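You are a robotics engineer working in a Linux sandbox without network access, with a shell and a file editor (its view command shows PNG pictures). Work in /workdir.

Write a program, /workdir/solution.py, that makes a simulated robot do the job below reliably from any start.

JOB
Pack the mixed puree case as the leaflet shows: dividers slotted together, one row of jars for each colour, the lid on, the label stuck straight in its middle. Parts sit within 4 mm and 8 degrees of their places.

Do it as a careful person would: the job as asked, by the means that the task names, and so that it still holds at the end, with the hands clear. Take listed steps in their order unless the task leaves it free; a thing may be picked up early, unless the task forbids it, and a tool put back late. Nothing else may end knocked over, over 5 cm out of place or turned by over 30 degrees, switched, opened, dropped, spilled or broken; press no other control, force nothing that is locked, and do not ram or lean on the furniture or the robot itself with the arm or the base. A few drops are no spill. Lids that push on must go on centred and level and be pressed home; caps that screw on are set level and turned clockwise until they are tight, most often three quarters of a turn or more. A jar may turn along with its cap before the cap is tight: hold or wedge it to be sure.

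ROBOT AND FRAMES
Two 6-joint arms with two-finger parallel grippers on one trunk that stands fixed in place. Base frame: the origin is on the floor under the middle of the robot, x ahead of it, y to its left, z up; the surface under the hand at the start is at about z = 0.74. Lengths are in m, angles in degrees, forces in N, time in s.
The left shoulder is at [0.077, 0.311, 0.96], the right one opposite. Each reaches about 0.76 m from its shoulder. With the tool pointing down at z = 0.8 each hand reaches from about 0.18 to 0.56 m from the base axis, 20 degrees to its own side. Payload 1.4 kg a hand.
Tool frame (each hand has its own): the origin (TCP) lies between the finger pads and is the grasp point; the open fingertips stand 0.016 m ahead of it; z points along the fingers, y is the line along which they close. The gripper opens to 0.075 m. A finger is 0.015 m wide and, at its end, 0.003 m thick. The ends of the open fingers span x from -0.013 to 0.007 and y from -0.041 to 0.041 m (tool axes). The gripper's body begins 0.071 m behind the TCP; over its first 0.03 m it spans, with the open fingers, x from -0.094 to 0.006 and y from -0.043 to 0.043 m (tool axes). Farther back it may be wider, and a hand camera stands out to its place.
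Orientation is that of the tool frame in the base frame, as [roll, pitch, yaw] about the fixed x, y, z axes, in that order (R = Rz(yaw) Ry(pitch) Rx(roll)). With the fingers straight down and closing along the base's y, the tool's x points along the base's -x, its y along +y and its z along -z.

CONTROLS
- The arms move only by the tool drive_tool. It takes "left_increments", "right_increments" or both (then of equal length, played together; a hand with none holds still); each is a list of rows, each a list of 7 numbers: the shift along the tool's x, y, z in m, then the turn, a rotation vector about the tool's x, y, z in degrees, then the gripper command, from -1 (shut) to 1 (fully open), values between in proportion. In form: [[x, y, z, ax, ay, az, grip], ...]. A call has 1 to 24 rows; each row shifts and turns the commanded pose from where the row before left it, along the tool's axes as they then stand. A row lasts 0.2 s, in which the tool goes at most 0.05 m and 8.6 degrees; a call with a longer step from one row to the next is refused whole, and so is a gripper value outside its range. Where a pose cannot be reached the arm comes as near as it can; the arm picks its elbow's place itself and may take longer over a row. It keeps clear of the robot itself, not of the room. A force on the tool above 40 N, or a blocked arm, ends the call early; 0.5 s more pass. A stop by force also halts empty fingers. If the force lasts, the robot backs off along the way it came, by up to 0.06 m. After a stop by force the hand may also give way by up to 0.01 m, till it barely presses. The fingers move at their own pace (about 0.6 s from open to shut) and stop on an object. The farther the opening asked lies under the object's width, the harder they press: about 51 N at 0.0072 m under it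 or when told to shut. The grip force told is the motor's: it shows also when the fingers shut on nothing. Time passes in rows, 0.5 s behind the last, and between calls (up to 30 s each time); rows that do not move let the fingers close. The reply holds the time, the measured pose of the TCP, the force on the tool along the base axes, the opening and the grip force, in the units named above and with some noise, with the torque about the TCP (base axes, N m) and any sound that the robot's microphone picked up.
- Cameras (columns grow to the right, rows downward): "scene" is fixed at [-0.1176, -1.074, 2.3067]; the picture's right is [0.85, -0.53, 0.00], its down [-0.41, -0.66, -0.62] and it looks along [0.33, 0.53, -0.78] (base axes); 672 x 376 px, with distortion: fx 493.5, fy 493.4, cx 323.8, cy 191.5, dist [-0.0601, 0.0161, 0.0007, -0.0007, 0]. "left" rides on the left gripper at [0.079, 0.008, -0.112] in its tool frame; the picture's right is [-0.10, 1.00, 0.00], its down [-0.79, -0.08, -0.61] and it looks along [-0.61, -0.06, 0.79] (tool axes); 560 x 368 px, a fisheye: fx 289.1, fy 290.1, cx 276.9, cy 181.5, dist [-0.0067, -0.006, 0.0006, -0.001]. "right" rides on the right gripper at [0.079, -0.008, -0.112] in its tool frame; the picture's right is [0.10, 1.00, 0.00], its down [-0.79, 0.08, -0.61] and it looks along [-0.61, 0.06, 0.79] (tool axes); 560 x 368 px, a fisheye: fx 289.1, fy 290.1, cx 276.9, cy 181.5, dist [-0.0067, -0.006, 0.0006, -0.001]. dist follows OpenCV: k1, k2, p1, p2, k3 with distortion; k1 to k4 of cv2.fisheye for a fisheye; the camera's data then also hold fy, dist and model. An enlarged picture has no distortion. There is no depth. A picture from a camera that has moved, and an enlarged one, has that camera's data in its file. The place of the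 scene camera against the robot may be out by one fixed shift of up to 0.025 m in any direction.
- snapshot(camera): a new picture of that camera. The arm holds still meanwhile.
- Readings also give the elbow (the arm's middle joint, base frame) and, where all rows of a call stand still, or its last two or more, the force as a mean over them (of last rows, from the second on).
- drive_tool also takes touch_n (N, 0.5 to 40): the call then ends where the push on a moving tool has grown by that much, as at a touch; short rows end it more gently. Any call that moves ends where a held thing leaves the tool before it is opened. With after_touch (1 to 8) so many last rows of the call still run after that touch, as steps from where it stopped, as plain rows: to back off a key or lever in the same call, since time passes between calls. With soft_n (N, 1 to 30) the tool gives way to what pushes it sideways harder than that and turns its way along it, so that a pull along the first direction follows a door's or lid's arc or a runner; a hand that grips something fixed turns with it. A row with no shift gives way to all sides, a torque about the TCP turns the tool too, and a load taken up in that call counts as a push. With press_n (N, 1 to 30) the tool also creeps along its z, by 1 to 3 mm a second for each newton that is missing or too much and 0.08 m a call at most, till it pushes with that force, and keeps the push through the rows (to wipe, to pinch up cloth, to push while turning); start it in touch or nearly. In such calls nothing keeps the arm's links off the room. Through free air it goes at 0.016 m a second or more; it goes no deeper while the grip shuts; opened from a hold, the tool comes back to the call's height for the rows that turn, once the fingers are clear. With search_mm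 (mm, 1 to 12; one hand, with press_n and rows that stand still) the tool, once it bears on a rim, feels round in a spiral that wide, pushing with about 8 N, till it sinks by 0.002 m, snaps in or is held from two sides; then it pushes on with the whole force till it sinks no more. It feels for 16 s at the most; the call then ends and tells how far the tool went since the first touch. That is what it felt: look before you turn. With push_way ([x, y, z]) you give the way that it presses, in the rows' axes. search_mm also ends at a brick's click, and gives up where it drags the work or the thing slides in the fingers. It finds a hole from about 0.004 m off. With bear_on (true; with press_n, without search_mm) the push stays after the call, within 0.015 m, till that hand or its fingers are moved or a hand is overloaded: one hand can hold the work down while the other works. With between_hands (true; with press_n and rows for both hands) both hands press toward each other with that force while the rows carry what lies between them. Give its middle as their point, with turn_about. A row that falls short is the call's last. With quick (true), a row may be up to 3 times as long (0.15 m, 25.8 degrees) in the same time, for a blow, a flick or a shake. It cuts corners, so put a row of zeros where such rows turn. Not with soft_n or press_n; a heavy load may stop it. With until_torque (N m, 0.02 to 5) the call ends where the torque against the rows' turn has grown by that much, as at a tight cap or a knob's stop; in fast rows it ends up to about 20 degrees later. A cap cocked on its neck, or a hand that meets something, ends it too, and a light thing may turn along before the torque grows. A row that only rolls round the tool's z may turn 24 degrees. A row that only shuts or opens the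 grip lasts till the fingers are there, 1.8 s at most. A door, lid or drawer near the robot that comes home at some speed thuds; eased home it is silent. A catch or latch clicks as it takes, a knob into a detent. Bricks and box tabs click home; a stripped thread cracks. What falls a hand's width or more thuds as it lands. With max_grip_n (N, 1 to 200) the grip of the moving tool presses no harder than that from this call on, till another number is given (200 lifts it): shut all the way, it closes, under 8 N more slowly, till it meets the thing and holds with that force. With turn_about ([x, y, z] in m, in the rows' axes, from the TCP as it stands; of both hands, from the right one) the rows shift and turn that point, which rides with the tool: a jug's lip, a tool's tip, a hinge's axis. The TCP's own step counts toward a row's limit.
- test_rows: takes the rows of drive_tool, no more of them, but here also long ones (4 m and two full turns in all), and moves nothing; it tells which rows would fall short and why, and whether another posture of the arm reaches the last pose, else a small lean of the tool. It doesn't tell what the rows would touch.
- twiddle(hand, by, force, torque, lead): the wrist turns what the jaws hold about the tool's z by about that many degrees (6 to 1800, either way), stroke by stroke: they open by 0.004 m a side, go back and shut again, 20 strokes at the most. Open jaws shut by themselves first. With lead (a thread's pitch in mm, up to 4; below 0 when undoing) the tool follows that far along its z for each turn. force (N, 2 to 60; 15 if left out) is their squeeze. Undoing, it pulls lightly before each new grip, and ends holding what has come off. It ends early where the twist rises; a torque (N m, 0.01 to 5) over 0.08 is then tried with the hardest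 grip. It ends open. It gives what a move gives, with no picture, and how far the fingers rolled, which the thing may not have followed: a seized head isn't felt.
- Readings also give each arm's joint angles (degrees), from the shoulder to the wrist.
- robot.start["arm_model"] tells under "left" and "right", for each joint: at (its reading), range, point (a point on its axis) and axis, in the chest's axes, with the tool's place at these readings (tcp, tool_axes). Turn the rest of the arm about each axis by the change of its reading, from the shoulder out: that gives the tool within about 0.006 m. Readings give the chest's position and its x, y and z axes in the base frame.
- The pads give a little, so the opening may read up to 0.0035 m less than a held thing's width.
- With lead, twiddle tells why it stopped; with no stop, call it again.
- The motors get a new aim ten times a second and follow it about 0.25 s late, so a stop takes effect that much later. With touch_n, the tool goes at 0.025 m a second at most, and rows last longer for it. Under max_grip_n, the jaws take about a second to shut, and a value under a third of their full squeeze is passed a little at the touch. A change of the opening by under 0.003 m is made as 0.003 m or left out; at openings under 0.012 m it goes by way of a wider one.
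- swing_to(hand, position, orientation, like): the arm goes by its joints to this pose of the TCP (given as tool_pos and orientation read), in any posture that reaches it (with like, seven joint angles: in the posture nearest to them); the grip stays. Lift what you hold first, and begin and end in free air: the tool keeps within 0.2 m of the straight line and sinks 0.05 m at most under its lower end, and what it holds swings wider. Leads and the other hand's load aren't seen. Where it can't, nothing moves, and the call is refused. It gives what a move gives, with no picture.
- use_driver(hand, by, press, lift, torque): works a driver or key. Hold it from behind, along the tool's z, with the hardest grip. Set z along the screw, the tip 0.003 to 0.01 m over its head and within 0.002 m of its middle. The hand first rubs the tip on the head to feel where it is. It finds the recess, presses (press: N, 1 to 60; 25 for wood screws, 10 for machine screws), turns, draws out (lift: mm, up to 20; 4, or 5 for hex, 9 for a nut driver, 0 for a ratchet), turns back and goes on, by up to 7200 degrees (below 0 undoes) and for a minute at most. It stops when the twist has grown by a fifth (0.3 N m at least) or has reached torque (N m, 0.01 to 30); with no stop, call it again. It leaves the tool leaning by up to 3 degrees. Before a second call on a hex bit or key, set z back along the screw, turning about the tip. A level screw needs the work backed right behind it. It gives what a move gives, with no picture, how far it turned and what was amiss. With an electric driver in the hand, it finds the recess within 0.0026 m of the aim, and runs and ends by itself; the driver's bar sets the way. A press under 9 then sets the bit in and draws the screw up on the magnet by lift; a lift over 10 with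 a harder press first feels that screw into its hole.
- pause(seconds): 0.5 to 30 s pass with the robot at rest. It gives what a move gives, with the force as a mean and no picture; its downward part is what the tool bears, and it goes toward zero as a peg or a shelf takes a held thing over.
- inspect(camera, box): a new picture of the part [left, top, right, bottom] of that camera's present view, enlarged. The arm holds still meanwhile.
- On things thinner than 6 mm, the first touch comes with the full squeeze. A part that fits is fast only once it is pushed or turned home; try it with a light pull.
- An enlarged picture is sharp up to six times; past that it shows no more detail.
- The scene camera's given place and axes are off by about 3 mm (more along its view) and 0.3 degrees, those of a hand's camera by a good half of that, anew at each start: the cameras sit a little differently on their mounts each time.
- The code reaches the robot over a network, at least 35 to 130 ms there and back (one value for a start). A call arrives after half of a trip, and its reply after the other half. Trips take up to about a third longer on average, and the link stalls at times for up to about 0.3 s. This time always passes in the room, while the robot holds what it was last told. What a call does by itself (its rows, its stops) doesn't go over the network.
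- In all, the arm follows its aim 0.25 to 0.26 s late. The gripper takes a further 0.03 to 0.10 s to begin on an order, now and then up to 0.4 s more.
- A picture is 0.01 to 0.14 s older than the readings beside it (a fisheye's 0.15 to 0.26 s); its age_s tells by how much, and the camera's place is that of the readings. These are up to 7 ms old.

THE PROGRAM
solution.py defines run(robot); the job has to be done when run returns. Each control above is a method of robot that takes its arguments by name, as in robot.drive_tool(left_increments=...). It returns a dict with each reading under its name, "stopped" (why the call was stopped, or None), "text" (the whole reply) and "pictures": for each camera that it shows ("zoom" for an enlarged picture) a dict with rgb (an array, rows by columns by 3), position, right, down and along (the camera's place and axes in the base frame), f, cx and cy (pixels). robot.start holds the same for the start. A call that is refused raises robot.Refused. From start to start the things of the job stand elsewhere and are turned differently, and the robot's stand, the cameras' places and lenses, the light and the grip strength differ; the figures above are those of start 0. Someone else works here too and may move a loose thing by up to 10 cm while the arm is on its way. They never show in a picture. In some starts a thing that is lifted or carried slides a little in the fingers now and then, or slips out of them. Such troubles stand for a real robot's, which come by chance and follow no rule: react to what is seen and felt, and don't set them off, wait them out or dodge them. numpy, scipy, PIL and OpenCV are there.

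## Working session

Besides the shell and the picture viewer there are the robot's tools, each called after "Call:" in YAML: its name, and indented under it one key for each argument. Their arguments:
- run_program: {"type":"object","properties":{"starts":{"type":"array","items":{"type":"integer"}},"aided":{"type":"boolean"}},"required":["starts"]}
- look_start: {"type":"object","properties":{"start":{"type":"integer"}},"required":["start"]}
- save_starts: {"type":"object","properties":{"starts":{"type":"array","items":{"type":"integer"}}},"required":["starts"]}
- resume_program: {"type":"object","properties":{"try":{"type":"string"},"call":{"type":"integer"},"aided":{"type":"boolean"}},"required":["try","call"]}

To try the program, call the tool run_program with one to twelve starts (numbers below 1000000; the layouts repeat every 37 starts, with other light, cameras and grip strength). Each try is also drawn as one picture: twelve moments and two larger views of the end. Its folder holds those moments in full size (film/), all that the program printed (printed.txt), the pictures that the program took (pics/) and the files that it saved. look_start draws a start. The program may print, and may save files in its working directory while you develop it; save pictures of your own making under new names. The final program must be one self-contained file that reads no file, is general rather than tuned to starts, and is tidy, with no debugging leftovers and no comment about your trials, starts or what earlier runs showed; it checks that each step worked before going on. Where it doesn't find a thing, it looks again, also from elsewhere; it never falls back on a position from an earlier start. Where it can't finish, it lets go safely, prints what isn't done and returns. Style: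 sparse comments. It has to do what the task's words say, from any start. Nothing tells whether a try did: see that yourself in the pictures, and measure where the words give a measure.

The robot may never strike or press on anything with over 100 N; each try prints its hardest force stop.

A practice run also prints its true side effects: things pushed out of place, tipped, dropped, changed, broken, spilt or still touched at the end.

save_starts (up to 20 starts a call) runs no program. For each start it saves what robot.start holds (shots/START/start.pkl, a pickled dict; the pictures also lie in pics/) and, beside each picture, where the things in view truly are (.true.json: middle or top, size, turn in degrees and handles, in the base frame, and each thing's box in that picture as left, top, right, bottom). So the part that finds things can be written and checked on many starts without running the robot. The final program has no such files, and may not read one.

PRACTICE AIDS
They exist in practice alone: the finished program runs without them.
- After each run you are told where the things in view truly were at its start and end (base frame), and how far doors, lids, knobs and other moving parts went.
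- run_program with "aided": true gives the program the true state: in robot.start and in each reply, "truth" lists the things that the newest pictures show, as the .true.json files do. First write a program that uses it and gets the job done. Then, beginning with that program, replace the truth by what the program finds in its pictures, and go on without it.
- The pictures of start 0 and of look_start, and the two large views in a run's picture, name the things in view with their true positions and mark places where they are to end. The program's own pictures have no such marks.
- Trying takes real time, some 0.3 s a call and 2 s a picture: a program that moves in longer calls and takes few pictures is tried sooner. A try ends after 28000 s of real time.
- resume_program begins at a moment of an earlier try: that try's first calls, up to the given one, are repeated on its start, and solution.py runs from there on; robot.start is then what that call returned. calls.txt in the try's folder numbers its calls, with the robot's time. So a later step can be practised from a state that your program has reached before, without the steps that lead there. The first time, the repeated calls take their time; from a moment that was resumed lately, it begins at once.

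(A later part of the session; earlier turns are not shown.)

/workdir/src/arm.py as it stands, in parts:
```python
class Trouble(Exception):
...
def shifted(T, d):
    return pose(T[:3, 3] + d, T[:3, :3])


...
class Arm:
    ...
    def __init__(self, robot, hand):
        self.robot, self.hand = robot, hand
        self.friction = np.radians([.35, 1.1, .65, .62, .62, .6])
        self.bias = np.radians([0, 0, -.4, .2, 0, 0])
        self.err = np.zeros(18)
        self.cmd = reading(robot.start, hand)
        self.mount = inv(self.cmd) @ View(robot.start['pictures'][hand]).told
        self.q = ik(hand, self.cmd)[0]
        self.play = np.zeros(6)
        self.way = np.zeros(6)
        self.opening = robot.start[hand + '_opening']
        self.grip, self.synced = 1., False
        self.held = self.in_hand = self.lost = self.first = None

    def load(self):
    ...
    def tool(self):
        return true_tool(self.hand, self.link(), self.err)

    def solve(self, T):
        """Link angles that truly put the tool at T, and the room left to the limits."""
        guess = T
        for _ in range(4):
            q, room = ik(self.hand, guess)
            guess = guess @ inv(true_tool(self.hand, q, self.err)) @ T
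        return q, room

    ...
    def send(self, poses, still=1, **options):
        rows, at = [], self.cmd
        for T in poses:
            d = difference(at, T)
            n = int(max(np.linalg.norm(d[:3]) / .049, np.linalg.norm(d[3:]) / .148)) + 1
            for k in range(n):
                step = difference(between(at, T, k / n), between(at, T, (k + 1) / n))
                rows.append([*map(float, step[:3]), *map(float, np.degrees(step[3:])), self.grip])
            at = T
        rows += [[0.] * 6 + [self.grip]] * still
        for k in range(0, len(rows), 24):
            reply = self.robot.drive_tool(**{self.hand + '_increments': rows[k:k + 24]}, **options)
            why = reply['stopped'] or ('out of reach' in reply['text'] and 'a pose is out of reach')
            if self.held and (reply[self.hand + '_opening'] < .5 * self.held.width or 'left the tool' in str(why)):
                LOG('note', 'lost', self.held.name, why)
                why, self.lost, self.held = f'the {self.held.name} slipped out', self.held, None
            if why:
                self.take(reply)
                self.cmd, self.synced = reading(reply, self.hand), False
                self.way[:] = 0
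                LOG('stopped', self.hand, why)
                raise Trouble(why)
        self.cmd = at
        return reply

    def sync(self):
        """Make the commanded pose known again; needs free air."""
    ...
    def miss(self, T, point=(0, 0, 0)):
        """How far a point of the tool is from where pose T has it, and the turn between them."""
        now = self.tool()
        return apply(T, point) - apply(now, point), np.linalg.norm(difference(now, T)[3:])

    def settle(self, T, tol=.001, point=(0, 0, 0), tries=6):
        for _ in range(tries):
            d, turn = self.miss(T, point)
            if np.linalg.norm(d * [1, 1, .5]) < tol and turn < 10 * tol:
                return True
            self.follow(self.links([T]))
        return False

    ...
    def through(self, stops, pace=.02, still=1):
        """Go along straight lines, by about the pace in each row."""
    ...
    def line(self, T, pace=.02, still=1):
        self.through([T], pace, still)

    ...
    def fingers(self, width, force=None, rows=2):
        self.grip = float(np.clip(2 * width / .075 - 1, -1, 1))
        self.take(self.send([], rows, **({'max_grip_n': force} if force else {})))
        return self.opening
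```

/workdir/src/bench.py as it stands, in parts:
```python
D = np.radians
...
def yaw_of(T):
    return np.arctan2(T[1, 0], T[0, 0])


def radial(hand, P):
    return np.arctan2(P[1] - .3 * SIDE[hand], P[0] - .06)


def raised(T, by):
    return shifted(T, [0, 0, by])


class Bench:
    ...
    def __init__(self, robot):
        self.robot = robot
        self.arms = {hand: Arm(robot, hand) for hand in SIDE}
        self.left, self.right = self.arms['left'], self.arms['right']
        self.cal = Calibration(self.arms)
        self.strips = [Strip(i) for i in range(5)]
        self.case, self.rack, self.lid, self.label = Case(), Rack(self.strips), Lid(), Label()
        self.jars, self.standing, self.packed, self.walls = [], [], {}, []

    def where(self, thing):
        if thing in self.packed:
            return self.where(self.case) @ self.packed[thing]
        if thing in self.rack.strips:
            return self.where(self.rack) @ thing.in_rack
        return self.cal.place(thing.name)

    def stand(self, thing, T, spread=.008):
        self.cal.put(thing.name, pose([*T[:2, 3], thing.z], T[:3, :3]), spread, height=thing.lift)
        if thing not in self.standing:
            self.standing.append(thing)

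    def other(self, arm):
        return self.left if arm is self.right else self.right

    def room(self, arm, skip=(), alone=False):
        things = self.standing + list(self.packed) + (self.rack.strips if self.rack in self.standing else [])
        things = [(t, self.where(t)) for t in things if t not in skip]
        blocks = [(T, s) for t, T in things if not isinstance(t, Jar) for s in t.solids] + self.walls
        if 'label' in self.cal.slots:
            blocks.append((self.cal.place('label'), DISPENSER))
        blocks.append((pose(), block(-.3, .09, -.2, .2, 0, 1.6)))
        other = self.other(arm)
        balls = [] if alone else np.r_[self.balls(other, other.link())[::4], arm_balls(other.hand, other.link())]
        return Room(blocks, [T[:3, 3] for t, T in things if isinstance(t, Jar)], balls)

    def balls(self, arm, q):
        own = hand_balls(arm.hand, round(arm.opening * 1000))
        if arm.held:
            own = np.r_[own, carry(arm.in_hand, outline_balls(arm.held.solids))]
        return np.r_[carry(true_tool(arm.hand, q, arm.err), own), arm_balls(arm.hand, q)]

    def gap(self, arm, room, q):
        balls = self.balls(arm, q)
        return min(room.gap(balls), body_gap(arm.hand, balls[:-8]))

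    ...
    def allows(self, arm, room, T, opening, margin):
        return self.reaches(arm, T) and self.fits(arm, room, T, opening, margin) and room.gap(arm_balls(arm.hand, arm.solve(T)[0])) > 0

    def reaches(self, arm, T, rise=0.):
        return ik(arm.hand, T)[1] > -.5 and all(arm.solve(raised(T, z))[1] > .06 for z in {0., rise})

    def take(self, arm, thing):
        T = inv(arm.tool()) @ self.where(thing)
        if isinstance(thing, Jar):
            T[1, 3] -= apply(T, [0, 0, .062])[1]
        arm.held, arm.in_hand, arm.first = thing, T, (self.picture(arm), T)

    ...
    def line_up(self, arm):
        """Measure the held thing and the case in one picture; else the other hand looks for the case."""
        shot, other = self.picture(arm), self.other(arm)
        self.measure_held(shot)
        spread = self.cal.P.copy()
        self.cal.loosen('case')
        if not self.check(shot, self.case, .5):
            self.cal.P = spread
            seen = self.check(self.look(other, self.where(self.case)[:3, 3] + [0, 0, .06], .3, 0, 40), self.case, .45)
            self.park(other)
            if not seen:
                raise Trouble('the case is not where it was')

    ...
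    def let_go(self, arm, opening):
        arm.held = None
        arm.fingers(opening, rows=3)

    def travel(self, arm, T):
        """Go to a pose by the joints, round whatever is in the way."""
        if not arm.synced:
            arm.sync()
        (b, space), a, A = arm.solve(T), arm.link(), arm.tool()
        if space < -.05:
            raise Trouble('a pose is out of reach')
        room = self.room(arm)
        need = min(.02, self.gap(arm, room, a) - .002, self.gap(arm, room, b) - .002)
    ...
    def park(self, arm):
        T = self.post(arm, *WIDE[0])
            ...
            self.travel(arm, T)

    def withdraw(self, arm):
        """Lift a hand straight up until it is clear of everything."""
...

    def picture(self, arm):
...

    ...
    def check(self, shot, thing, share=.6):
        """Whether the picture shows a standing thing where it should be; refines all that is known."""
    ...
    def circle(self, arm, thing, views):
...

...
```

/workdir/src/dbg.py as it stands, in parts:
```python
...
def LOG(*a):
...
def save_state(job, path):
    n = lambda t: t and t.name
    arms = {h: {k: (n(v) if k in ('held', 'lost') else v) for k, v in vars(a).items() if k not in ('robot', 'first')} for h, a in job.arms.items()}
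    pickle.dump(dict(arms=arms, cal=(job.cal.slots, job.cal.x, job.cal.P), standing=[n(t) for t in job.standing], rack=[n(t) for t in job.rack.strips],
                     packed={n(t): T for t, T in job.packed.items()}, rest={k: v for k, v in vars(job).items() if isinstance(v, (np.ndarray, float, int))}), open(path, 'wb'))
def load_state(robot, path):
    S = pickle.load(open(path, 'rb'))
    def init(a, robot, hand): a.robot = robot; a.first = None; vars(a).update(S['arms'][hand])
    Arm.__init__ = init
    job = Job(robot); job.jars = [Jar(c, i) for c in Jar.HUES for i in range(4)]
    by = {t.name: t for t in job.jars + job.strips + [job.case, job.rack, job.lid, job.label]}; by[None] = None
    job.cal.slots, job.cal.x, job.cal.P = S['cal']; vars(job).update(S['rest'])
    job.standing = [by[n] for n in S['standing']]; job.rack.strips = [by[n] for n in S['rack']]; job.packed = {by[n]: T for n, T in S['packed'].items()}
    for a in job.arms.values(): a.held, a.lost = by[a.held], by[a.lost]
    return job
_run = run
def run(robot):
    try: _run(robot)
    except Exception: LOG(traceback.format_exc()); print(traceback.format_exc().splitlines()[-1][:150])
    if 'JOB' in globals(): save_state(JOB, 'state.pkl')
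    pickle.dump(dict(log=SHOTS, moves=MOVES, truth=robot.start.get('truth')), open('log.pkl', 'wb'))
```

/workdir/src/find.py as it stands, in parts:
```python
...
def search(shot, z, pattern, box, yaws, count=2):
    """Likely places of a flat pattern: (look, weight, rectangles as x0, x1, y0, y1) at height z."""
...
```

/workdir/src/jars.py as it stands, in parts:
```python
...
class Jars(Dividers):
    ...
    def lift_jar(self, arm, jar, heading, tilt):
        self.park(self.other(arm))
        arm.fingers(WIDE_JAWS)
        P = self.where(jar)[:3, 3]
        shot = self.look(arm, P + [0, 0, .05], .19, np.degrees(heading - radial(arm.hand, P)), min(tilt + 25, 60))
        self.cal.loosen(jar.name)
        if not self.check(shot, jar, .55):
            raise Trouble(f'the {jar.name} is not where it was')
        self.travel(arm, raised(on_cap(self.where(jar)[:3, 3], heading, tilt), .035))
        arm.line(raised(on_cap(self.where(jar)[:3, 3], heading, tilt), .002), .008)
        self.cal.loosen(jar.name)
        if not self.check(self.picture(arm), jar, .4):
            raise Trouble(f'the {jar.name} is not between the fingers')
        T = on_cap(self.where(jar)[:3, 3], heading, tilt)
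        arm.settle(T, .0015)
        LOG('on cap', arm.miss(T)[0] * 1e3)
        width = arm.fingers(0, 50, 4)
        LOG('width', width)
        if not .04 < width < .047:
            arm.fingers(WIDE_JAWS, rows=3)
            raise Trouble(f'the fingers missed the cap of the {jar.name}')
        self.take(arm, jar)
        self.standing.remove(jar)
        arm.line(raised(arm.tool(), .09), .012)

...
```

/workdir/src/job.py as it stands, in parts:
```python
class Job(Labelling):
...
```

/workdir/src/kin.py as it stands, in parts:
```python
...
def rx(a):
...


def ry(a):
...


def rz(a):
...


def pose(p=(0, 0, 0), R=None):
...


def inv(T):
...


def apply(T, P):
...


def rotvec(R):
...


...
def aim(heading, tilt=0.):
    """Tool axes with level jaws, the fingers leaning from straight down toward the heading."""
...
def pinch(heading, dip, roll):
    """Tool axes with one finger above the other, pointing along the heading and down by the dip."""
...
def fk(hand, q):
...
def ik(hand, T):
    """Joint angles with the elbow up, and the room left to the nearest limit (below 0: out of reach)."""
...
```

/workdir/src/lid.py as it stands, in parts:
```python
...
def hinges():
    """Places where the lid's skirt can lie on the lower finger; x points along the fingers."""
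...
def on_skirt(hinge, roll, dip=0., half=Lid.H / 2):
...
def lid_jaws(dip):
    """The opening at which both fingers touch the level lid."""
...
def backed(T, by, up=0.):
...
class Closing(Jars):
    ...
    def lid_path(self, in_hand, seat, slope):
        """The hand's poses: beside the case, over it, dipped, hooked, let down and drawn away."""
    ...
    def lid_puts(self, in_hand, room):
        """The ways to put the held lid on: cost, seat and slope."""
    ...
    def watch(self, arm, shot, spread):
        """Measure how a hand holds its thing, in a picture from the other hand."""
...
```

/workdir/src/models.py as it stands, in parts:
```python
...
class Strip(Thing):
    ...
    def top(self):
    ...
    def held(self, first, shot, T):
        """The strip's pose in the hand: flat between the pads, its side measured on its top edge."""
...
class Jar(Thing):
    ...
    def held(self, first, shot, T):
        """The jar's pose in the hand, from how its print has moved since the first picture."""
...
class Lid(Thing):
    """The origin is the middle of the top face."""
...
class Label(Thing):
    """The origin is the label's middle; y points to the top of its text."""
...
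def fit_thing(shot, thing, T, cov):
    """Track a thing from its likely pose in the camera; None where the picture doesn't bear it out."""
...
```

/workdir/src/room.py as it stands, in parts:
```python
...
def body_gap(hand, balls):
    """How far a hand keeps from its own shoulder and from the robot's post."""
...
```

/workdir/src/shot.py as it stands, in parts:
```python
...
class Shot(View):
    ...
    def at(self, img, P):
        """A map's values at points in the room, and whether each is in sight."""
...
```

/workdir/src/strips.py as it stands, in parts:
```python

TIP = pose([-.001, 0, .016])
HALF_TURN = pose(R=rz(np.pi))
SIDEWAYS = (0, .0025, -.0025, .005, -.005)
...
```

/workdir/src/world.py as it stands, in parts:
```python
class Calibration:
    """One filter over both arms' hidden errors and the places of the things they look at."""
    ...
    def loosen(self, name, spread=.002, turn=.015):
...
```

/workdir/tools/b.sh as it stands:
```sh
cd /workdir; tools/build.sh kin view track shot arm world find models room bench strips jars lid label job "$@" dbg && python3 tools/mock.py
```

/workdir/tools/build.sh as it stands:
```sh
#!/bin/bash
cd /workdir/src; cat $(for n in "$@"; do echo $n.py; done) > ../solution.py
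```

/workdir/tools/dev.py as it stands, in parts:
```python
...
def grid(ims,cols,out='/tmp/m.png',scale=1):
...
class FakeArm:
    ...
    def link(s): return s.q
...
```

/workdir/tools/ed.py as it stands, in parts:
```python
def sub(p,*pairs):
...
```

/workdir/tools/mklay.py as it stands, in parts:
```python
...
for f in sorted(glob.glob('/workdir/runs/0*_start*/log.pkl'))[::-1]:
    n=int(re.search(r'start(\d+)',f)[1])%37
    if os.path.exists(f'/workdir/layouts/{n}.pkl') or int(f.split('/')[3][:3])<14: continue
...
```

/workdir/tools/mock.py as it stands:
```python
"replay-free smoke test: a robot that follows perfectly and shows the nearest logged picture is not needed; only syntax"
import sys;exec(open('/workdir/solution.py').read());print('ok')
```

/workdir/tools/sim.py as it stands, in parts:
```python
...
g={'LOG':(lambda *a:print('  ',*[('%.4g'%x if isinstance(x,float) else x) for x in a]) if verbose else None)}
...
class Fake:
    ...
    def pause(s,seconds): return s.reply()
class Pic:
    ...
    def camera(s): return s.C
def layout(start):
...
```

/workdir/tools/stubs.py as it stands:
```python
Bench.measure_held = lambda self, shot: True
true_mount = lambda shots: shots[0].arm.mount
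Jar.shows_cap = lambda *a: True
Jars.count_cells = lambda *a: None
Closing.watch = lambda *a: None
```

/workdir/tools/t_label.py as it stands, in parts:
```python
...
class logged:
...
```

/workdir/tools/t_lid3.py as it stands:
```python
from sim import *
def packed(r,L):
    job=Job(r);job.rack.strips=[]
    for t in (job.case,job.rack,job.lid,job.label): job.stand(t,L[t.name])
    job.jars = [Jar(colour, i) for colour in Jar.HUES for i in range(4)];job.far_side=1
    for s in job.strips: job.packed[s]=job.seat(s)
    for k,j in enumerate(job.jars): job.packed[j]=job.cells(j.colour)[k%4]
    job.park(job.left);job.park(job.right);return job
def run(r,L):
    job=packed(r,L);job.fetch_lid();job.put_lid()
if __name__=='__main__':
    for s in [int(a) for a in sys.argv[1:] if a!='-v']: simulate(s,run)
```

View /tmp/m.png

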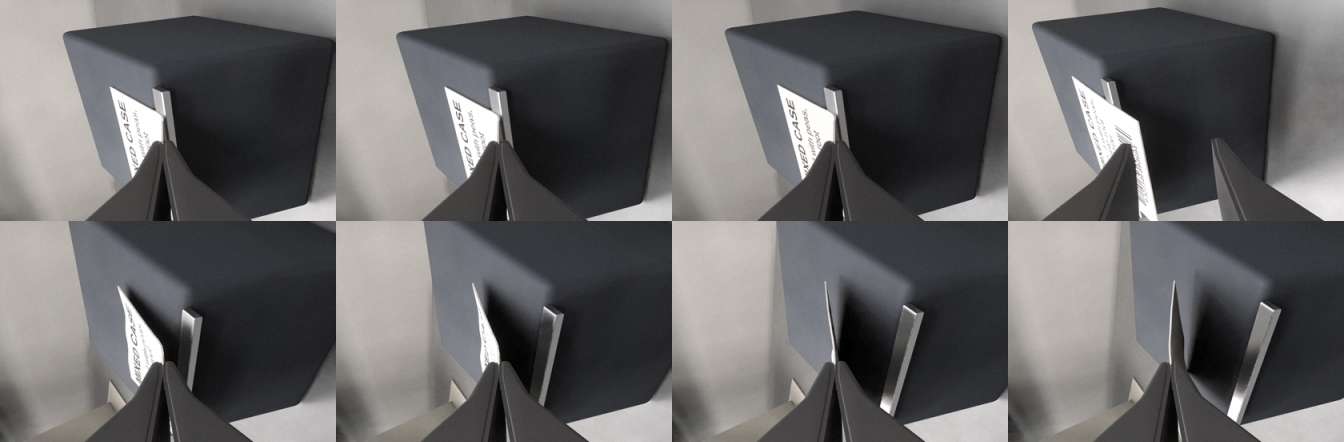

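```bash
cd /workdir
cat > src/label.py <<'E'


LABEL_JAWS, FLAP = .024, -.0127
ON_FINGER = np.diag([.003, .003, .002, .1, .1, .1]) ** 2


def on_label(side, turn, roll, dip=0., twist=0.):
    """The hand's pose on a near corner of the label; the twist starts the peel."""
    return pose([side * .028, -.025, 0], ry(-side * twist) @ rx(-dip) @ pinch(np.pi / 2 + turn, 0, roll)) @ inv(TIP)


def hinged(y, angle, height=0.):
    """Raises the label's near side about the line across it at y."""
    return pose([0, y, height], rx(-angle)) @ pose([0, -y, 0])


class Labelling(Closing):
    """Peels the label off by a corner and rolls it onto the lid."""

    def label_path(self, place, grip):
        """The hand's poses: high over the lid, far edge down, half laid, laid up to the flap, drawn away."""
        poses = [place @ hinged(y, D(angle), height) @ grip
                 for y, angle, height in ((Label.B, 22, .03), (Label.B, 22, 0), (-FLAP, 25, 0), (FLAP, 30, 0))]
        return poses + [backed(poses[-1], .03, .008)]

    def plan_label(self, top):
        """How to pinch the label, and its pose on a lid that lies at top."""
        arm, W, plans = self.left, self.where(self.label), []
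        room = self.room(arm, [self.label], True)
        for side, turn, roll, F in product((-1, 1), D([-8, 0, 8, 16, 24, 32]), D([90, -90]), (pose(), HALF_TURN)):
            grip = side, side * turn, roll
            T = W @ on_label(*grip, D(25), D(9))
            poses = [backed(T, .035), T, raised(T, .05), W @ on_label(*grip, D(25), D(18))]
            space = min(arm.solve(P)[1] for P in poses + self.label_path(top @ F, on_label(*grip)))
            if space > .06 and all(self.allows(arm, room, P, LABEL_JAWS, .002) for P in poses[:3]):
                plans.append((.1 / space + abs(turn - D(8)), grip, F))
        return min(plans, key=lambda plan: plan[0])[1:] if plans else None

    def peel(self, W, grip):
        """Lift the pinched corner in small steps; whether the label came along."""
        arm = self.left
        for twist in D([9, 18]):
            for height in (.006, .012, .018, .025, .032, .04):
                T = raised(W @ on_label(*grip, D(25), twist), height)
                arm.line(T, .003)
                LOG('peel', height, arm.miss(T, TIP[:3, 3])[0] * 1e3)
                if arm.miss(T, TIP[:3, 3])[0][2] > .008:
                    break
            else:
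                return True
        return False

    def fetch_label(self):
        arm = self.left
        arm.fingers(.075)
        self.cal.loosen('label', .004, .03)
        self.circle(arm, self.label, [(-25, 35, .18), (20, 42, .18)])
        plan = self.plan_label(self.where(self.lid))
        if plan is None:
            raise Trouble('there is no way to take the label to the lid')
        grip, self.label_turn = plan
        LOG('note', 'label plan', self.where(self.label), grip[0], np.degrees(grip[1:]))
        G = raised(on_label(*grip, D(25), D(9)), -.002)
        arm.fingers(LABEL_JAWS)
        self.travel(arm, backed(self.where(self.label) @ G, .045, .03))
        if not self.check(self.picture(arm), self.label, .5):
            raise Trouble('the label is not where it was')
        W = self.where(self.label)
        arm.line(backed(W @ G, .03), .008)
        arm.settle(backed(W @ G, .03), .002)
        arm.line(W @ G, .004)
        arm.settle(W @ G, .0015, TIP[:3, 3])
        self.picture(arm)
        arm.fingers(0, 50, 4)
        if not self.peel(W, grip):
            arm.line(W @ G, .004)
            arm.fingers(LABEL_JAWS, rows=3)
            arm.line(backed(W @ G, .035), .006)
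            raise Trouble('the label does not come off its feeder')
        arm.held, arm.in_hand = self.label, inv(on_label(*grip))
        self.standing.remove(self.label)
        arm.line(raised(W @ G, .06), .006)
        self.picture(arm)

    def lay_label(self):
        arm, eye = self.left, self.right
        eye.fingers(.075)
        self.cal.loosen('lid')
        self.circle(eye, self.lid, [(0, 22, .24)])
        place = self.where(self.lid) @ self.label_turn
        self.travel(arm, self.label_path(place, inv(arm.in_hand))[0])
        spread = ON_FINGER
        for height in (.014, .006):
            self.watch(arm, self.picture(eye), spread)
            T, point = place @ hinged(Label.B, D(24), height) @ inv(arm.in_hand), apply(arm.in_hand, [0, Label.B, 0])
            arm.line(T, .004)
            arm.settle(T, .001, point)
            LOG('hover', arm.miss(T, point)[0] * 1e3, arm.in_hand)
            spread = ON_FINGER / 9
        self.watch(arm, self.picture(eye), spread)
        T = place @ hinged(Label.B, D(24), .004) @ inv(arm.in_hand)
        arm.settle(T, .001, point)
        arm.line(raised(T, -.005), .002)
        self.picture(eye)
        side = np.sign(arm.in_hand[1, 2])
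        along = arm.in_hand[:3, 0] * [1, 0, 1] / np.hypot(arm.in_hand[0, 0], arm.in_hand[2, 0])
        flat = pose(arm.in_hand[:3, 3] * [1, 0, 1], np.c_[along, np.cross([0, side, 0], along), [0, side, 0]])
        path = self.label_path(place, inv(flat))
        for T in path[2:4]:
            arm.line(T, .002)
            LOG('lay', arm.miss(T, TIP[:3, 3])[0] * 1e3)
            self.picture(eye)
        self.picture(arm)
        self.let_go(arm, .008)
        self.picture(eye)
        arm.line(path[4], .003)
        self.picture(eye)
        self.withdraw(arm)
        self.picture(eye)
E
cat > src/x5.py <<'E'


def run(robot):
    global JOB
    job = JOB = load_state(robot, '/workdir/runs/035_start18/seen.pkl')
    job.lid.z = job.lid.level = .818
    job.fetch_label()
    save_state(job, 'held.pkl')
    robot.pause(seconds=.77)
    job.lay_label()
E
tools/b.sh x5
```

```text
ok
```

Call:
resume_program:
  try: "035_start18"
  call: 854
  aided: true

```text
start 18: the program ran to its end; ended at 1277 s after 59 calls; force stops 0; side effects: none; picture: runs/038_start18/film.png
truly, at the start (base frame, m): puree case middle [0.446, -0.048, 0.777], turned 176.0 degrees; long divider strip middle [0.342, -0.352, 0.772], turned -91.0 degrees; long divider strip middle [0.372, -0.353, 0.772], turned -91.0 degrees; short divider strip middle [0.402, -0.354, 0.773], turned -91.0 degrees; short divider strip middle [0.432, -0.354, 0.773], turned -91.0 degrees; short divider strip middle [0.462, -0.355, 0.773], turned -91.0 degrees; puree jar middle [0.405, 0.458, 0.774], turned 167.0 degrees; puree jar middle [0.573, 0.237, 0.774], turned 67.0 degrees; puree jar middle [0.633, 0.121, 0.774], turned -12.0 degrees; puree jar middle [0.634, -0.109,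 0.774], turned -100.0 degrees; puree jar middle [0.361, 0.369, 0.774], turned -123.0 degrees; puree jar middle [0.49, 0.212, 0.774], turned -168.0 degrees; puree jar middle [0.529, 0.367, 0.774], turned -13.0 degrees; puree jar middle [0.369, 0.109, 0.774], turned 51.0 degrees; puree jar middle [0.666, 0.433, 0.774], turned 13.0 degrees; puree jar middle [0.377, 0.204, 0.774], turned -125.0 degrees
truly, at the end (base frame, m): puree case middle [0.444, -0.048, 0.777], turned 175.0 degrees; case lid middle [0.443, -0.046, 0.804], turned -5.0 degrees; case label middle [0.445, -0.05, 0.818], turned 176.0 degrees; strip holder middle [0.404, -0.354, 0.752], turned -91.0 degrees; label feeder middle [0.75, 0.298, 0.777], turned -74.0 degrees; leaflet middle [0.853, -0.144, 0.873], turned -89.0 degrees; lid rest middle [0.613, -0.388, 0.767], turned -81.0 degrees
```

```bash
cd /workdir; cut -c1-150 runs/038*/log.txt
```

```text
#1 check left label n92/92 odd0.5 d[-1.  -1.4 -0.3] [-0.   0.  -0.2]
#2 check left label n92/92 odd2.0 d[1.8 2.1 0.6] [ 0.1 -0.   0.2]
#2 note label plan (0.7069 0.2850 0.8146|[  0.    0.  -73.8]) -1 [ -0. -90.]
#3 check left label n92/92 odd0.8 d[ 0.1 -0.9 -0.7] [0.1 0.  0. ]
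#4 peel 0.006 [-3.6  1.7 -3.8]
#4 peel 0.012 [ 1.8 -1.1  4.2]
#4 peel 0.018 [ 1.1 -0.8  1.7]
#4 peel 0.025 [ 0.8 -0.2  0.4]
#4 peel 0.032 [0.3 0.3 2.2]
#4 peel 0.04 [ 0.4 -0.6 -0.2]
#6 check right lid n145/145 odd0.3 d[-0.3  0.2 -0.1] [ 0.  0. -0.]
#7 watch label n75/88 odd1.4 d[-1.1 -1.4 -4.8] [-5.7  2.9 -0.8]
#7 hover [-0.  -0.2  1.5] (0.0259 0.0048 0.0396|[84.3  0.9  2.9])
#8 watch label n80/92 odd0.4 d[ 0.4 -0.2 -0.5] [-0.6  0.1 -0.3]
#8 hover [-1.1  0.8 -0.8] (0.0263 0.0053 0.0394|[83.7  1.2  3. ])
#9 watch label n81/92 odd0.3 d[-0.1 -0.1  0.1] [-0.2 -0.1  0.1]
#10 lay [ 0.3 -1.3  0.1]
#11 lay [-1.   1.3 -1.5]
```

```bash
cd /workdir/tools && cat > t_lay.py <<'E'
from t_label import *
np.set_printoptions(precision=1)
S=logged(sys.argv[1]);ims=[];lid=Lid();lab=Label()
for k in map(int,sys.argv[2:]):
    s=S[k-1];C=s.camera();W=s.e['things']['lid']
    f=fit_thing(s,lid,inv(C)@W,np.diag([.003,.003,.001,.003,.003,.02])**2)
    if s.hand=='right':
        W2=C@f['T']
        h=fit_thing(s,lab,f['T']@pose([0,0,.005]),np.diag([.003,.005,.005,.15,.1,.05])**2)
        print(k,'lid',f['shift'][:3]*1e3,f['count'],end=' ')
        if h: M=inv(f['T'])@h['T'];print('label',M[:3,3]*1e3,np.degrees(rotvec(M[:3,:3])),h['count'],h['seen'].sum())
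        else: print()
        half,res=.06,.0004
        y,x=np.meshgrid(np.arange(half,-half,-res),np.arange(-half,half,res),indexing='ij')
        v,seen=s.at(s.raw.astype(np.float32),apply(W2,np.stack([x,y,0*x],-1)))
        v[((abs(abs(x)-.038)<.0002)&(abs(y)<.038))|((abs(abs(y)-.038)<.0002)&(abs(x)<.038))]=(255,0,255);ims.append(v)
    else: ims.append(s.raw[30:330,130:430])
grid(ims,4)
E
python3 t_lay.py 038_start18 9 10 11 12 13 14 15 16
```

```text
9 lid [ 2.1 -1.5 -0. ] 127 
10 lid [ 2.4 -1.9  0.2] 125 
11 lid [ 2.5 -2.   0.2] 123 label [-0.3  3.5  8.6] [-9.4  0.   1.1] 80 92
12 lid [ 2.8 -2.1  0.3] 123 label [-2.   4.1  3.4] [ 0.4 -0.4  1.1] 78 92
14 lid [ 3.1 -1.9  0.3] 123 label [-2.1  4.   3.3] [ 0.3 -0.5  1.2] 78 92
15 lid [ 4.8 -2.2  0.4] 134 label [-2.1  4.   3.1] [ 0.1 -0.2  1.1] 92 92
16 lid [ 4.9 -2.3  0.5] 140 label [-2.2  4.   3.1] [ 0.1 -0.2  1.1] 92 92
```

View /tmp/m.png

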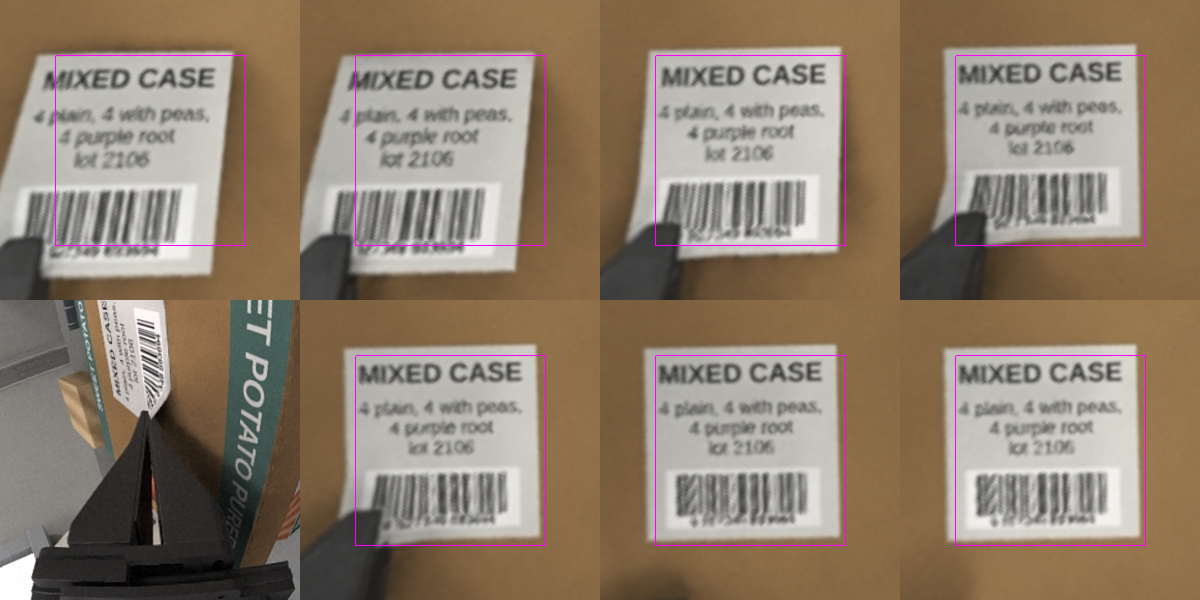

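```bash
cd /workdir/tools && python3 t_lay.py 038_start18 6 7 8 | head -3; python3 - <<'E'
from t_label import *
S=logged('038_start18')
for k in (6,7,8,9,12,16):
    e=S.L[k-1];print(k,np.degrees(e['link']),np.array(e['pic']['position']))
a=np.array(S.L[5]['pic']['rgb']);b=np.array(S.L[6]['pic']['rgb']);c=np.array(S.L[15]['pic']['rgb'])
grid([np.dstack([a[...,0],b[...,0],b[...,0]]),c],2)
E
```

```text
6 lid [-0.3  0.2 -0.1] 145 
7 lid [ 1.5 -1.2 -0.1] 123 
8 lid [ 1.7 -1.3 -0.1] 129 
6 [33.78  49.968 45.687 81.916 90.502 -0.039] [ 0.358 -0.11   1.036]
7 [33.78  49.968 45.687 81.916 90.502 -0.039] [ 0.359 -0.11   1.036]
8 [33.78  49.968 45.687 81.916 90.502 -0.039] [ 0.359 -0.11   1.036]
9 [33.78  49.968 45.687 81.916 90.502 -0.039] [ 0.359 -0.11   1.036]
12 [33.78  49.968 45.687 81.916 90.502 -0.039] [ 0.36  -0.111  1.035]
16 [33.78  49.968 45.687 81.916 90.502 -0.039] [ 0.36  -0.111  1.035]
```

View /tmp/m.png

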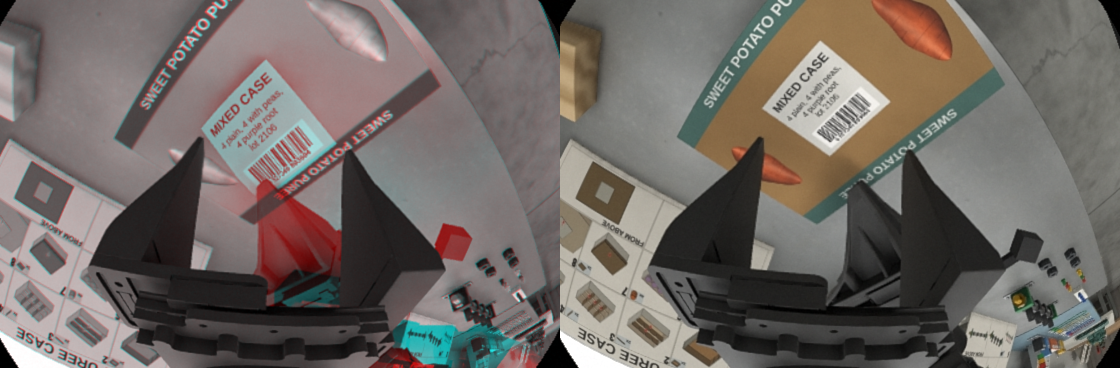

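```bash
cd /workdir/tools && python3 - <<'E'
from ed import sub
sub('src/arm.py',"""        self.held = self.in_hand = self.lost = self.first = None
""","""        self.held = self.in_hand = self.lost = self.first = self.partner = None
""")
sub('src/arm.py',"""        self.cmd = at
        return reply
""","""        self.cmd = at
        self.partner.take(reply)
        return reply
""")
sub('src/bench.py',"""        self.cal = Calibration(self.arms)
""","""        self.left.partner, self.right.partner = self.right, self.left
        self.cal = Calibration(self.arms)
""")
sub('src/bench.py',"""    def other(self, arm):
        return self.left if arm is self.right else self.right

""","")
sub('src/bench.py',"other = self.other(arm)\n        balls","other = arm.partner\n        balls")
sub('src/bench.py',"self.picture(arm), self.other(arm)","self.picture(arm), arm.partner")
sub('src/jars.py',"self.park(self.other(arm))","self.park(arm.partner)")
sub('src/dbg.py',"if k not in ('robot', 'first')}","if k not in ('robot', 'first', 'partner')}")
sub('src/bench.py',"""    def travel(self, arm, T):""","""    def press(self, points, depth, drag=(0, 0, 0)):
        \"\"\"Press on some points with the shut fingers of a hand that reaches them all.\"\"\"
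        for arm, tilt in sorted(product((self.right, self.left), (16, 24, 32, 40, 48, 56)), key=lambda way: way[1]):
            R = aim(radial(arm.hand, np.mean(points, 0)), D(tilt))
            poses = [pose(P, R) @ inv(TOE) for P in points]
            if all(self.reaches(arm, raised(T, -depth), depth + .04) for T in poses):
                break
        else:
            raise Trouble('no hand reaches the place to press on')
        self.park(arm.partner)
        arm.fingers(0, 20)
        self.travel(arm, raised(poses[0], .03))
        for T in poses:
            arm.line(raised(T, .008), .008)
            arm.through([raised(T, -depth), shifted(raised(T, -depth), drag)], .003, 3)
            LOG('press', arm.miss(T, TOE[:3, 3])[0] * 1e3, np.degrees(ik(arm.hand, arm.cmd)[0] - arm.q), self.robot.pause(seconds=.5)[arm.hand + '_wrist_force'])
            arm.line(raised(arm.tool(), .01), .004)
        arm.line(raised(arm.tool(), .03), .008)
        arm.fingers(.075)

    def travel(self, arm, T):""")
sub('src/bench.py',"""ROUGH = ""","""TIP, TOE = pose([-.001, 0, .016]), pose([.006, 0, .016])
ROUGH = """)
sub('src/strips.py',"""TIP = pose([-.001, 0, .016])
""","")
s=open('/workdir/src/label.py').read()
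s=s[:s.index('    def lay_label')]+'''    def flat_grip(self, in_hand):
        """The hand's pose on the held label if that didn't droop."""
        up = np.array([0, np.sign(in_hand[1, 2]), 0])
        along = in_hand[:3, 0] * [1, 0, 1] / np.hypot(in_hand[0, 0], in_hand[2, 0])
        return inv(pose(in_hand[:3, 3] * [1, 0, 1], np.c_[along, np.cross(up, along), up]))

    def sight_lid(self, eye):
        shot = self.picture(eye)
        self.cal.loosen('lid')
        if not self.check(shot, self.lid, .5):
            raise Trouble('the lid is not where it was')
        return shot, self.where(self.lid) @ self.label_turn

    def label_error(self, shot, place):
        """The pose of the label on the lid against its place; None if it isn't seen there."""
        fit = fit_thing(shot, self.label, inv(shot.camera()) @ place, np.diag([.004, .004, .002, .03, .03, .06]) ** 2)
        LOG('laid', fit)
        return pose([*fit['shift'][:2], 0], rz(fit['shift'][5])) if fit and fit['share'] > .55 else None

    def lay_label(self):
        arm, eye = self.left, self.right
        eye.fingers(.075)
        self.cal.loosen('lid')
        self.circle(eye, self.lid, [(0, 12, .24)])
        self.travel(arm, self.label_path(self.where(self.lid) @ self.label_turn, inv(arm.in_hand))[0])
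        for height, spread in ((.014, ON_FINGER), (.005, ON_FINGER / 9)):
            shot, place = self.sight_lid(eye)
            self.watch(arm, shot, spread)
            T = place @ hinged(Label.B, D(24), height) @ inv(arm.in_hand)
            arm.line(T, .004)
            arm.settle(T, .001, apply(arm.in_hand, [0, Label.B, 0]))
        grip = self.flat_grip(arm.in_hand)
        path = self.label_path(place, grip)
        arm.through([raised(T, -.005), *path[2:4]], .002)
        for _ in range(3):
            shot, place = self.sight_lid(eye)
            error = self.label_error(shot, place)
            if error is None or np.linalg.norm(error[:3, 3]) < .0012:
                break
            arm.settle(place @ inv(place @ error) @ arm.tool(), .0008, TIP[:3, 3], 3)
        self.let_go(arm, .012)
        self.label_error(*self.sight_lid(eye))
        arm.line(backed(arm.tool(), .03, .008), .003)
        self.withdraw(arm)
        self.label_error(*self.sight_lid(eye))

    def press_label(self):
        spots = sorted(product(np.linspace(-.03, .03, 4), repeat=2), key=lambda p: np.hypot(*p))
        self.press(apply(self.where(self.lid), [[x, y, 0] for x, y in spots]), .008)
'''
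s=s.replace("(FLAP, 30, 0))","(FLAP, 30, .0015))")
open('/workdir/src/label.py','w').write(s)
E
grep -n pause ../runs/038_start18/calls.txt | tail -1
cat > ../src/x5.py <<'E'


def run(robot):
    global JOB
    job = JOB = load_state(robot, '/workdir/runs/038_start18/held.pkl')
    job.lid.z = job.lid.level = .818
    job.lay_label()
    job.press_label()
    for arm, view in ((job.right, (0, 12, .24)), (job.right, (50, 40, .2)), (job.right, (-50, 40, .2)), (job.right, (0, 40, .18))):
        job.circle(arm, job.lid, [view])
        job.label_error(*job.sight_lid(arm))
E
./b.sh x5
```

```text
877:877 1234.7 s pause
ok
```

Call:
resume_program:
  try: "038_start18"
  call: 877
  aided: true

```text
start 18: the program ran to its end; ended at 1415 s after 97 calls; force stops 0; side effects: none; picture: runs/039_start18/film.png
truly, at the start (base frame, m): puree case middle [0.446, -0.048, 0.777], turned 176.0 degrees; long divider strip middle [0.342, -0.352, 0.772], turned -91.0 degrees; long divider strip middle [0.372, -0.353, 0.772], turned -91.0 degrees; short divider strip middle [0.402, -0.354, 0.773], turned -91.0 degrees; short divider strip middle [0.432, -0.354, 0.773], turned -91.0 degrees; short divider strip middle [0.462, -0.355, 0.773], turned -91.0 degrees; puree jar middle [0.405, 0.458, 0.774], turned 167.0 degrees; puree jar middle [0.573, 0.237, 0.774], turned 67.0 degrees; puree jar middle [0.633, 0.121, 0.774], turned -12.0 degrees; puree jar middle [0.634, -0.109, 0.774], turned -100.0 degrees; puree jar middle [0.361, 0.369, 0.774], turned -123.0 degrees; puree jar middle [0.49, 0.212, 0.774], turned -168.0 degrees; puree jar middle [0.529, 0.367, 0.774], turned -13.0 degrees; puree jar middle [0.369, 0.109, 0.774], turned 51.0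 degrees; puree jar middle [0.666, 0.433, 0.774], turned 13.0 degrees; puree jar middle [0.377, 0.204, 0.774], turned -125.0 degrees
truly, at the end (base frame, m): puree case middle [0.445, -0.047, 0.777], turned 175.0 degrees; case lid middle [0.445, -0.046, 0.804], turned -5.0 degrees; case label middle [0.445, -0.046, 0.818], turned 176.0 degrees; strip holder middle [0.404, -0.354, 0.752], turned -91.0 degrees; nozzle cap middle [0.382, 0.665, 0.749], turned -95.0 degrees; nozzle cap middle [0.452, 0.625, 0.749], turned -55.0 degrees; lid rest middle [0.613, -0.388, 0.767], turned -81.0 degrees; nozzle cap middle [0.452, 0.71, 0.749], turned -75.0 degrees; nozzle cap middle [0.382, 0.75, 0.749], turned -115.0 degrees; leaflet middle [0.853, -0.144, 0.873], turned -89.0 degrees
```

```bash
cd /workdir; cut -c1-150 runs/039*/log.txt
```

```text
#1 check right lid n145/145 odd0.4 d[-0.4  0.4 -0.3] [ 0.  0. -0.]
#2 check right lid n122/145 odd0.4 d[ 0.5 -0.3 -0.3] [ 0. -0.  0.]
#2 watch label n78/88 odd1.4 d[-2.  -0.2 -4.5] [-5.3  3.2 -0.6]
#3 check right lid n128/144 odd0.1 d[ 0.1 -0.1 -0.1] [-0. -0.  0.]
#3 watch label n81/92 odd0.7 d[ 0.6  0.  -0.9] [-0.9  0.3 -0.3]
#4 check right lid n123/144 odd0.8 d[ 0.3  0.  -0.6] [ 0.  -0.  -0.1]
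#4 laid n78/92 odd0.8 d[-0.4  0.9  1.3] [-0.4  0.4  1.3]
#5 check right lid n121/145 odd0.5 d[-0.4  0.2  0.3] [-0.  0.  0.]
#5 laid n78/92 odd1.0 d[-0.6  0.8  1.7] [-0.5  0.6  1.2]
#6 check right lid n141/145 odd0.4 d[ 1.1 -0.1  0.1] [ 0.  0. -0.]
#6 laid n92/92 odd1.0 d[-0.5  0.8  1.6] [-0.5  0.6  1.3]
#6 press [-0.7  0.5 -1.2] [-0.6  2.   1.7 -2.4 -0.3 -0.5] [2.6, 2.1, 9.8]
#6 press [ 2.1  0.2 -1.3] [-0.8  2.5  1.  -2.4 -0.8 -0.4] [0.1, 1.0, 9.2]
#6 press [-0.8  1.4 -1.2] [ 0.1  2.3  1.5 -2.5 -0.2 -0.3] [-2.3, -2.3, 7.8]
#6 press [ 1.3  0.8 -1.5] [ 0.1  2.5  1.2 -2.4 -0.8 -0.5] [0.6, 0.3, 9.2]
#6 press [ 2.1 -0.7 -0.9] [-0.9  2.1  1.6 -2.6  0.4  0.8] [0.9, 1.0, 5.5]
#6 press [ 1.1 -0.5 -1.3] [-0.1  2.2  1.5 -2.4 -0.6  0.7] [-1.7, 0.1, 9.3]
#6 press [ 0.1  0.9 -0.8] [ 0.1  2.1  1.4 -2.3 -0.5 -0.5] [2.5, 1.4, 9.0]
#6 press [ 1.1 -0.7 -1.3] [-0.7  2.4  1.  -2.1  0.2  0.7] [-1.5, -0.2, 7.7]
#6 press [-0.4 -0.2 -1.1] [ 0.   1.8  1.5 -2.1 -0.5 -0.6] [2.6, 1.8, 9.0]
#6 press [ 0.2 -0.3 -1.2] [-0.7  2.1  1.1 -2.   0.4  0.8] [-1.6, 0.2, 9.8]
#6 press [ 0.7 -0.1 -1.6] [-0.   2.3  0.8 -1.9 -0.6 -0.6] [0.6, 0.1, 7.2]
#6 press [-0.4 -0.8 -1.5] [-0.8  2.2  1.2 -2.1  0.7  0.9] [-0.8, 0.0, 4.4]
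#6 press [ 0.8 -0.1 -1.4] [-0.   2.3  1.  -1.9 -0.6 -0.5] [-1.0, -0.5, 7.0]
#6 press [-0.2 -0.6 -1.4] [-0.7  2.   1.4 -2.2 -0.7 -0.5] [0.2, 1.0, 7.9]
#6 press [ 0.1 -1.  -1. ] [-0.8  2.   1.6 -2.3  0.6  0.9] [0.2, 1.1, 9.2]
#6 press [ 2.1  0.9 -1.6] [ 0.   2.8  0.5 -2.4 -0.7 -0.5] [-0.7, -0.3, 9.2]
#7 check right lid n145/145 odd1.3 d[-0.1 -1.3  0.2] [-0. -0. -0.]
#8 check right lid n145/145 odd0.4 d[-0.3 -0.8  0.1] [-0. -0. -0.]
#8 laid n92/92 odd1.0 d[-0.6  0.8  1.5] [-0.4  0.4  1.3]
#9 check right lid n138/138 odd1.0 d[-0.2  0.7  0. ] [-0.1  0.  -0.1]
#10 check right lid n140/140 odd0.6 d[-0.3  0.   0.4] [-0.1  0.  -0.1]
#10 laid n92/92 odd0.9 d[-0.9  1.   1.6] [-0.3  0.   1.2]
#11 check right lid n105/105 odd0.8 d[-0.7  0.1  0.4] [0.  0.1 0. ]
#12 check right lid n104/104 odd0.4 d[-0.4  0.1  0.3] [-0.   0.   0.2]
#12 laid n92/92 odd1.0 d[0.4 0.2 1.8] [0.3 0.1 1.2]
#13 check right lid n132/132 odd0.7 d[0.7 0.1 0.2] [ 0.  -0.  -0.1]
#14 check right lid n132/132 odd0.3 d[0.2 0.  0.1] [ 0.   0.  -0.1]
#14 laid n92/92 odd0.9 d[-0.5  1.   1.4] [-0.1  0.2  1.3]
```

```bash
cd /workdir/tools
cat > t_tmp.py <<'E'
from sim import *
from t_lid3 import packed
I=lambda v:np.round(v).astype(int).tolist()
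for st in map(int,sys.argv[1:]):
    r=Fake(st);L=layout(st)
    job=Job(r);r.job=job;job.rack.strips=[]
    for t in (job.case,job.rack,job.lid,job.label): job.stand(t,L[t.name])
    arm=job.right;room=job.room(arm,[job.lid],True);Lp=L['lid'];P={};Q={}
    for hinge,roll in product(hinges(),D([90,-90])):
        key=(round(np.degrees(roll)),*I((Lp@hinge)[:2,3]*1e3-Lp[:2,3]*1e3));h=round(np.degrees(yaw_of(Lp@hinge)))
        for dip in D([12,18,24,30,36,42]):
            T,opening=Lp@on_skirt(hinge,roll,dip,lid_jaws(dip)/2),lid_jaws(dip)+.012
            if all(job.allows(arm,room,X,opening,.002) for X in (T,backed(T,.03,.004),backed(T,.03,.05))):
                P.setdefault(key,[]).append('%d/%d'%(h,round(np.degrees(dip))));break
        w=list(job.lid_puts(inv(on_skirt(hinge,roll)),room))
        if w: Q.setdefault(key,[]).append('%d/%d'%(h,round(np.degrees(w[0][2]))))
    print(st,len(P),len(Q))
    for k in P: print('  ',k,'pick',*P[k],'| put',*Q.get(k,[]))
E
OMP_NUM_THREADS=1 python3 t_tmp.py 9; OMP_NUM_THREADS=1 timeout 200 python3 t_lid3.py -v 12 2>&1 | tail -8 | cut -c1-200
```

```text
9 12 18
   (90, -95, -103) pick -1/30 14/18 29/12 44/12 | put -46/13 -31/9 -16/9
   (90, -92, 47) pick -16/42 -1/42 14/42 | put -31/11 -16/9 -1/11
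   (-90, -92, 47) pick -1/36 29/42 | put
   (90, -91, 77) pick -16/42 -1/42 14/36 29/24 44/30 | put -16/9 -1/9
   (-90, -91, 77) pick 29/42 | put
   (90, -90, 107) pick -1/42 14/36 29/30 44/24 | put -16/9 -1/9
   (90, 69, -127) pick 44/12 | put
   (90, 40, -126) pick 44/12 | put
   (90, 11, -125) pick 44/12 | put
   (90, -18, -125) pick 44/12 59/42 | put
   (90, -47, -124) pick 44/12 59/24 | put
   (90, -76, -123) pick 44/12 59/18 | put
 [ 0.   0.   0.   1. ]] [-90.  24.  18.]
   width 0.026 0.03822
   width 0.026 0.026
   width 0.026
   lid 2 [-0.  -0.1  0. ] [-0.1 -0.1  0.1]
   lid 3 [ 0.  -0.1  0.1] [-0.  -0.   0.1]
   lid 4 [-0.  -0.1  0.1] [-0.1 -0.1  0.1]
12 [456. -92.] 85 ok | calls 27 pics 16 detours 0 drops [] 3s
```

```bash
cd /workdir/tools && cat > st.py <<'E'
"state(run, file): a Job from a saved state, on the kinematic mock"
from sim import *
import sim
dbg=open('/workdir/src/dbg.py').read()
g['pickle']=pickle
exec(dbg[dbg.index('def load_state'):dbg.index('_run = run')],g)
def state(run,name='state.pkl'):
    import re
    r=Fake(int(re.search(r'start(\d+)',run)[1])%37);job=g['load_state'](r,f'/workdir/runs/{run}/{name}');r.job=job
    for h,a in job.arms.items(): r.cmd[h]=a.cmd;r.q[h]=a.q;r.open[h]=a.opening
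    return job
E
cat > t_tmp.py <<'E'
from st import *
job=state('033_start12');arm=job.right
room=job.room(arm,alone=True);ways=list(job.lid_puts(arm.in_hand,room));_,seat,slope=min(ways,key=lambda w:w[0])
T=job.lid_path(arm.in_hand,seat,slope)[0];b=arm.solve(T)[0];a=arm.link()
print(np.degrees(a),np.degrees(b),job.left.tool()[:3,3]*1e3)
full=job.room(arm)
for s in np.linspace(0,1,9):
    q=a+s*(b-a);B=job.balls(arm,q);print(s,'%.0f %.0f %.0f'%(room.gap(B)*1e3,full.gap(B)*1e3,body_gap('right',B[:-8])*1e3),arm.tool()[:3,3]*0+fk('right',q)[:3,3]*1e3,(fk('right',q)@arm.in_hand)[:3,3]*1e3)
E
OMP_NUM_THREADS=1 python3 t_tmp.py; tail -14 ../runs/033_start12/log.txt | cut -c1-150 | head -8
```

```text
[-31.   36.  138.5 -70.1  92.7  92.4] [ 52.7  26.5 139.2   5.4   5.5  21.1] [383.9 -34.2 975.1]
0.0 95 95 198 [ 464.3 -585.   877. ] [ 555.8 -474.5  879.7]
0.125 54 54 194 [ 477.3 -527.9  845.8] [ 574.5 -422.8  855.3]
0.25 14 14 189 [ 475.  -469.8  822.8] [ 578.7 -370.9  830.9]
0.375 -12 -12 179 [ 460.4 -415.3  810. ] [ 569.6 -322.3  810.9]
0.5 -22 -22 140 [ 437.5 -367.   808.3] [ 550.4 -278.9  799.5]
0.625 -12 -12 105 [ 410.6 -325.3  817.3] [ 525.  -240.5  800. ]
0.75 1 1 75 [ 383.1 -288.8  835.9] [ 497.1 -204.6  813.5]
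0.875 -0 -0 51 [ 356.5 -254.9  862.1] [ 467.5 -166.8  839.5]
1.0 12 12 34 [ 330.6 -220.8  893.9] [ 434.1 -123.2  875.3]
#131 Traceback (most recent call last):
  File "solution.py", line 1849, in run
    try: _run(robot)
         ~~~~^^^^^^^
  File "solution.py", line 1796, in run
    job.put_lid()
    ~~~~~~~~~~~^^
  File "solution.py", line 1719, in put_lid
```

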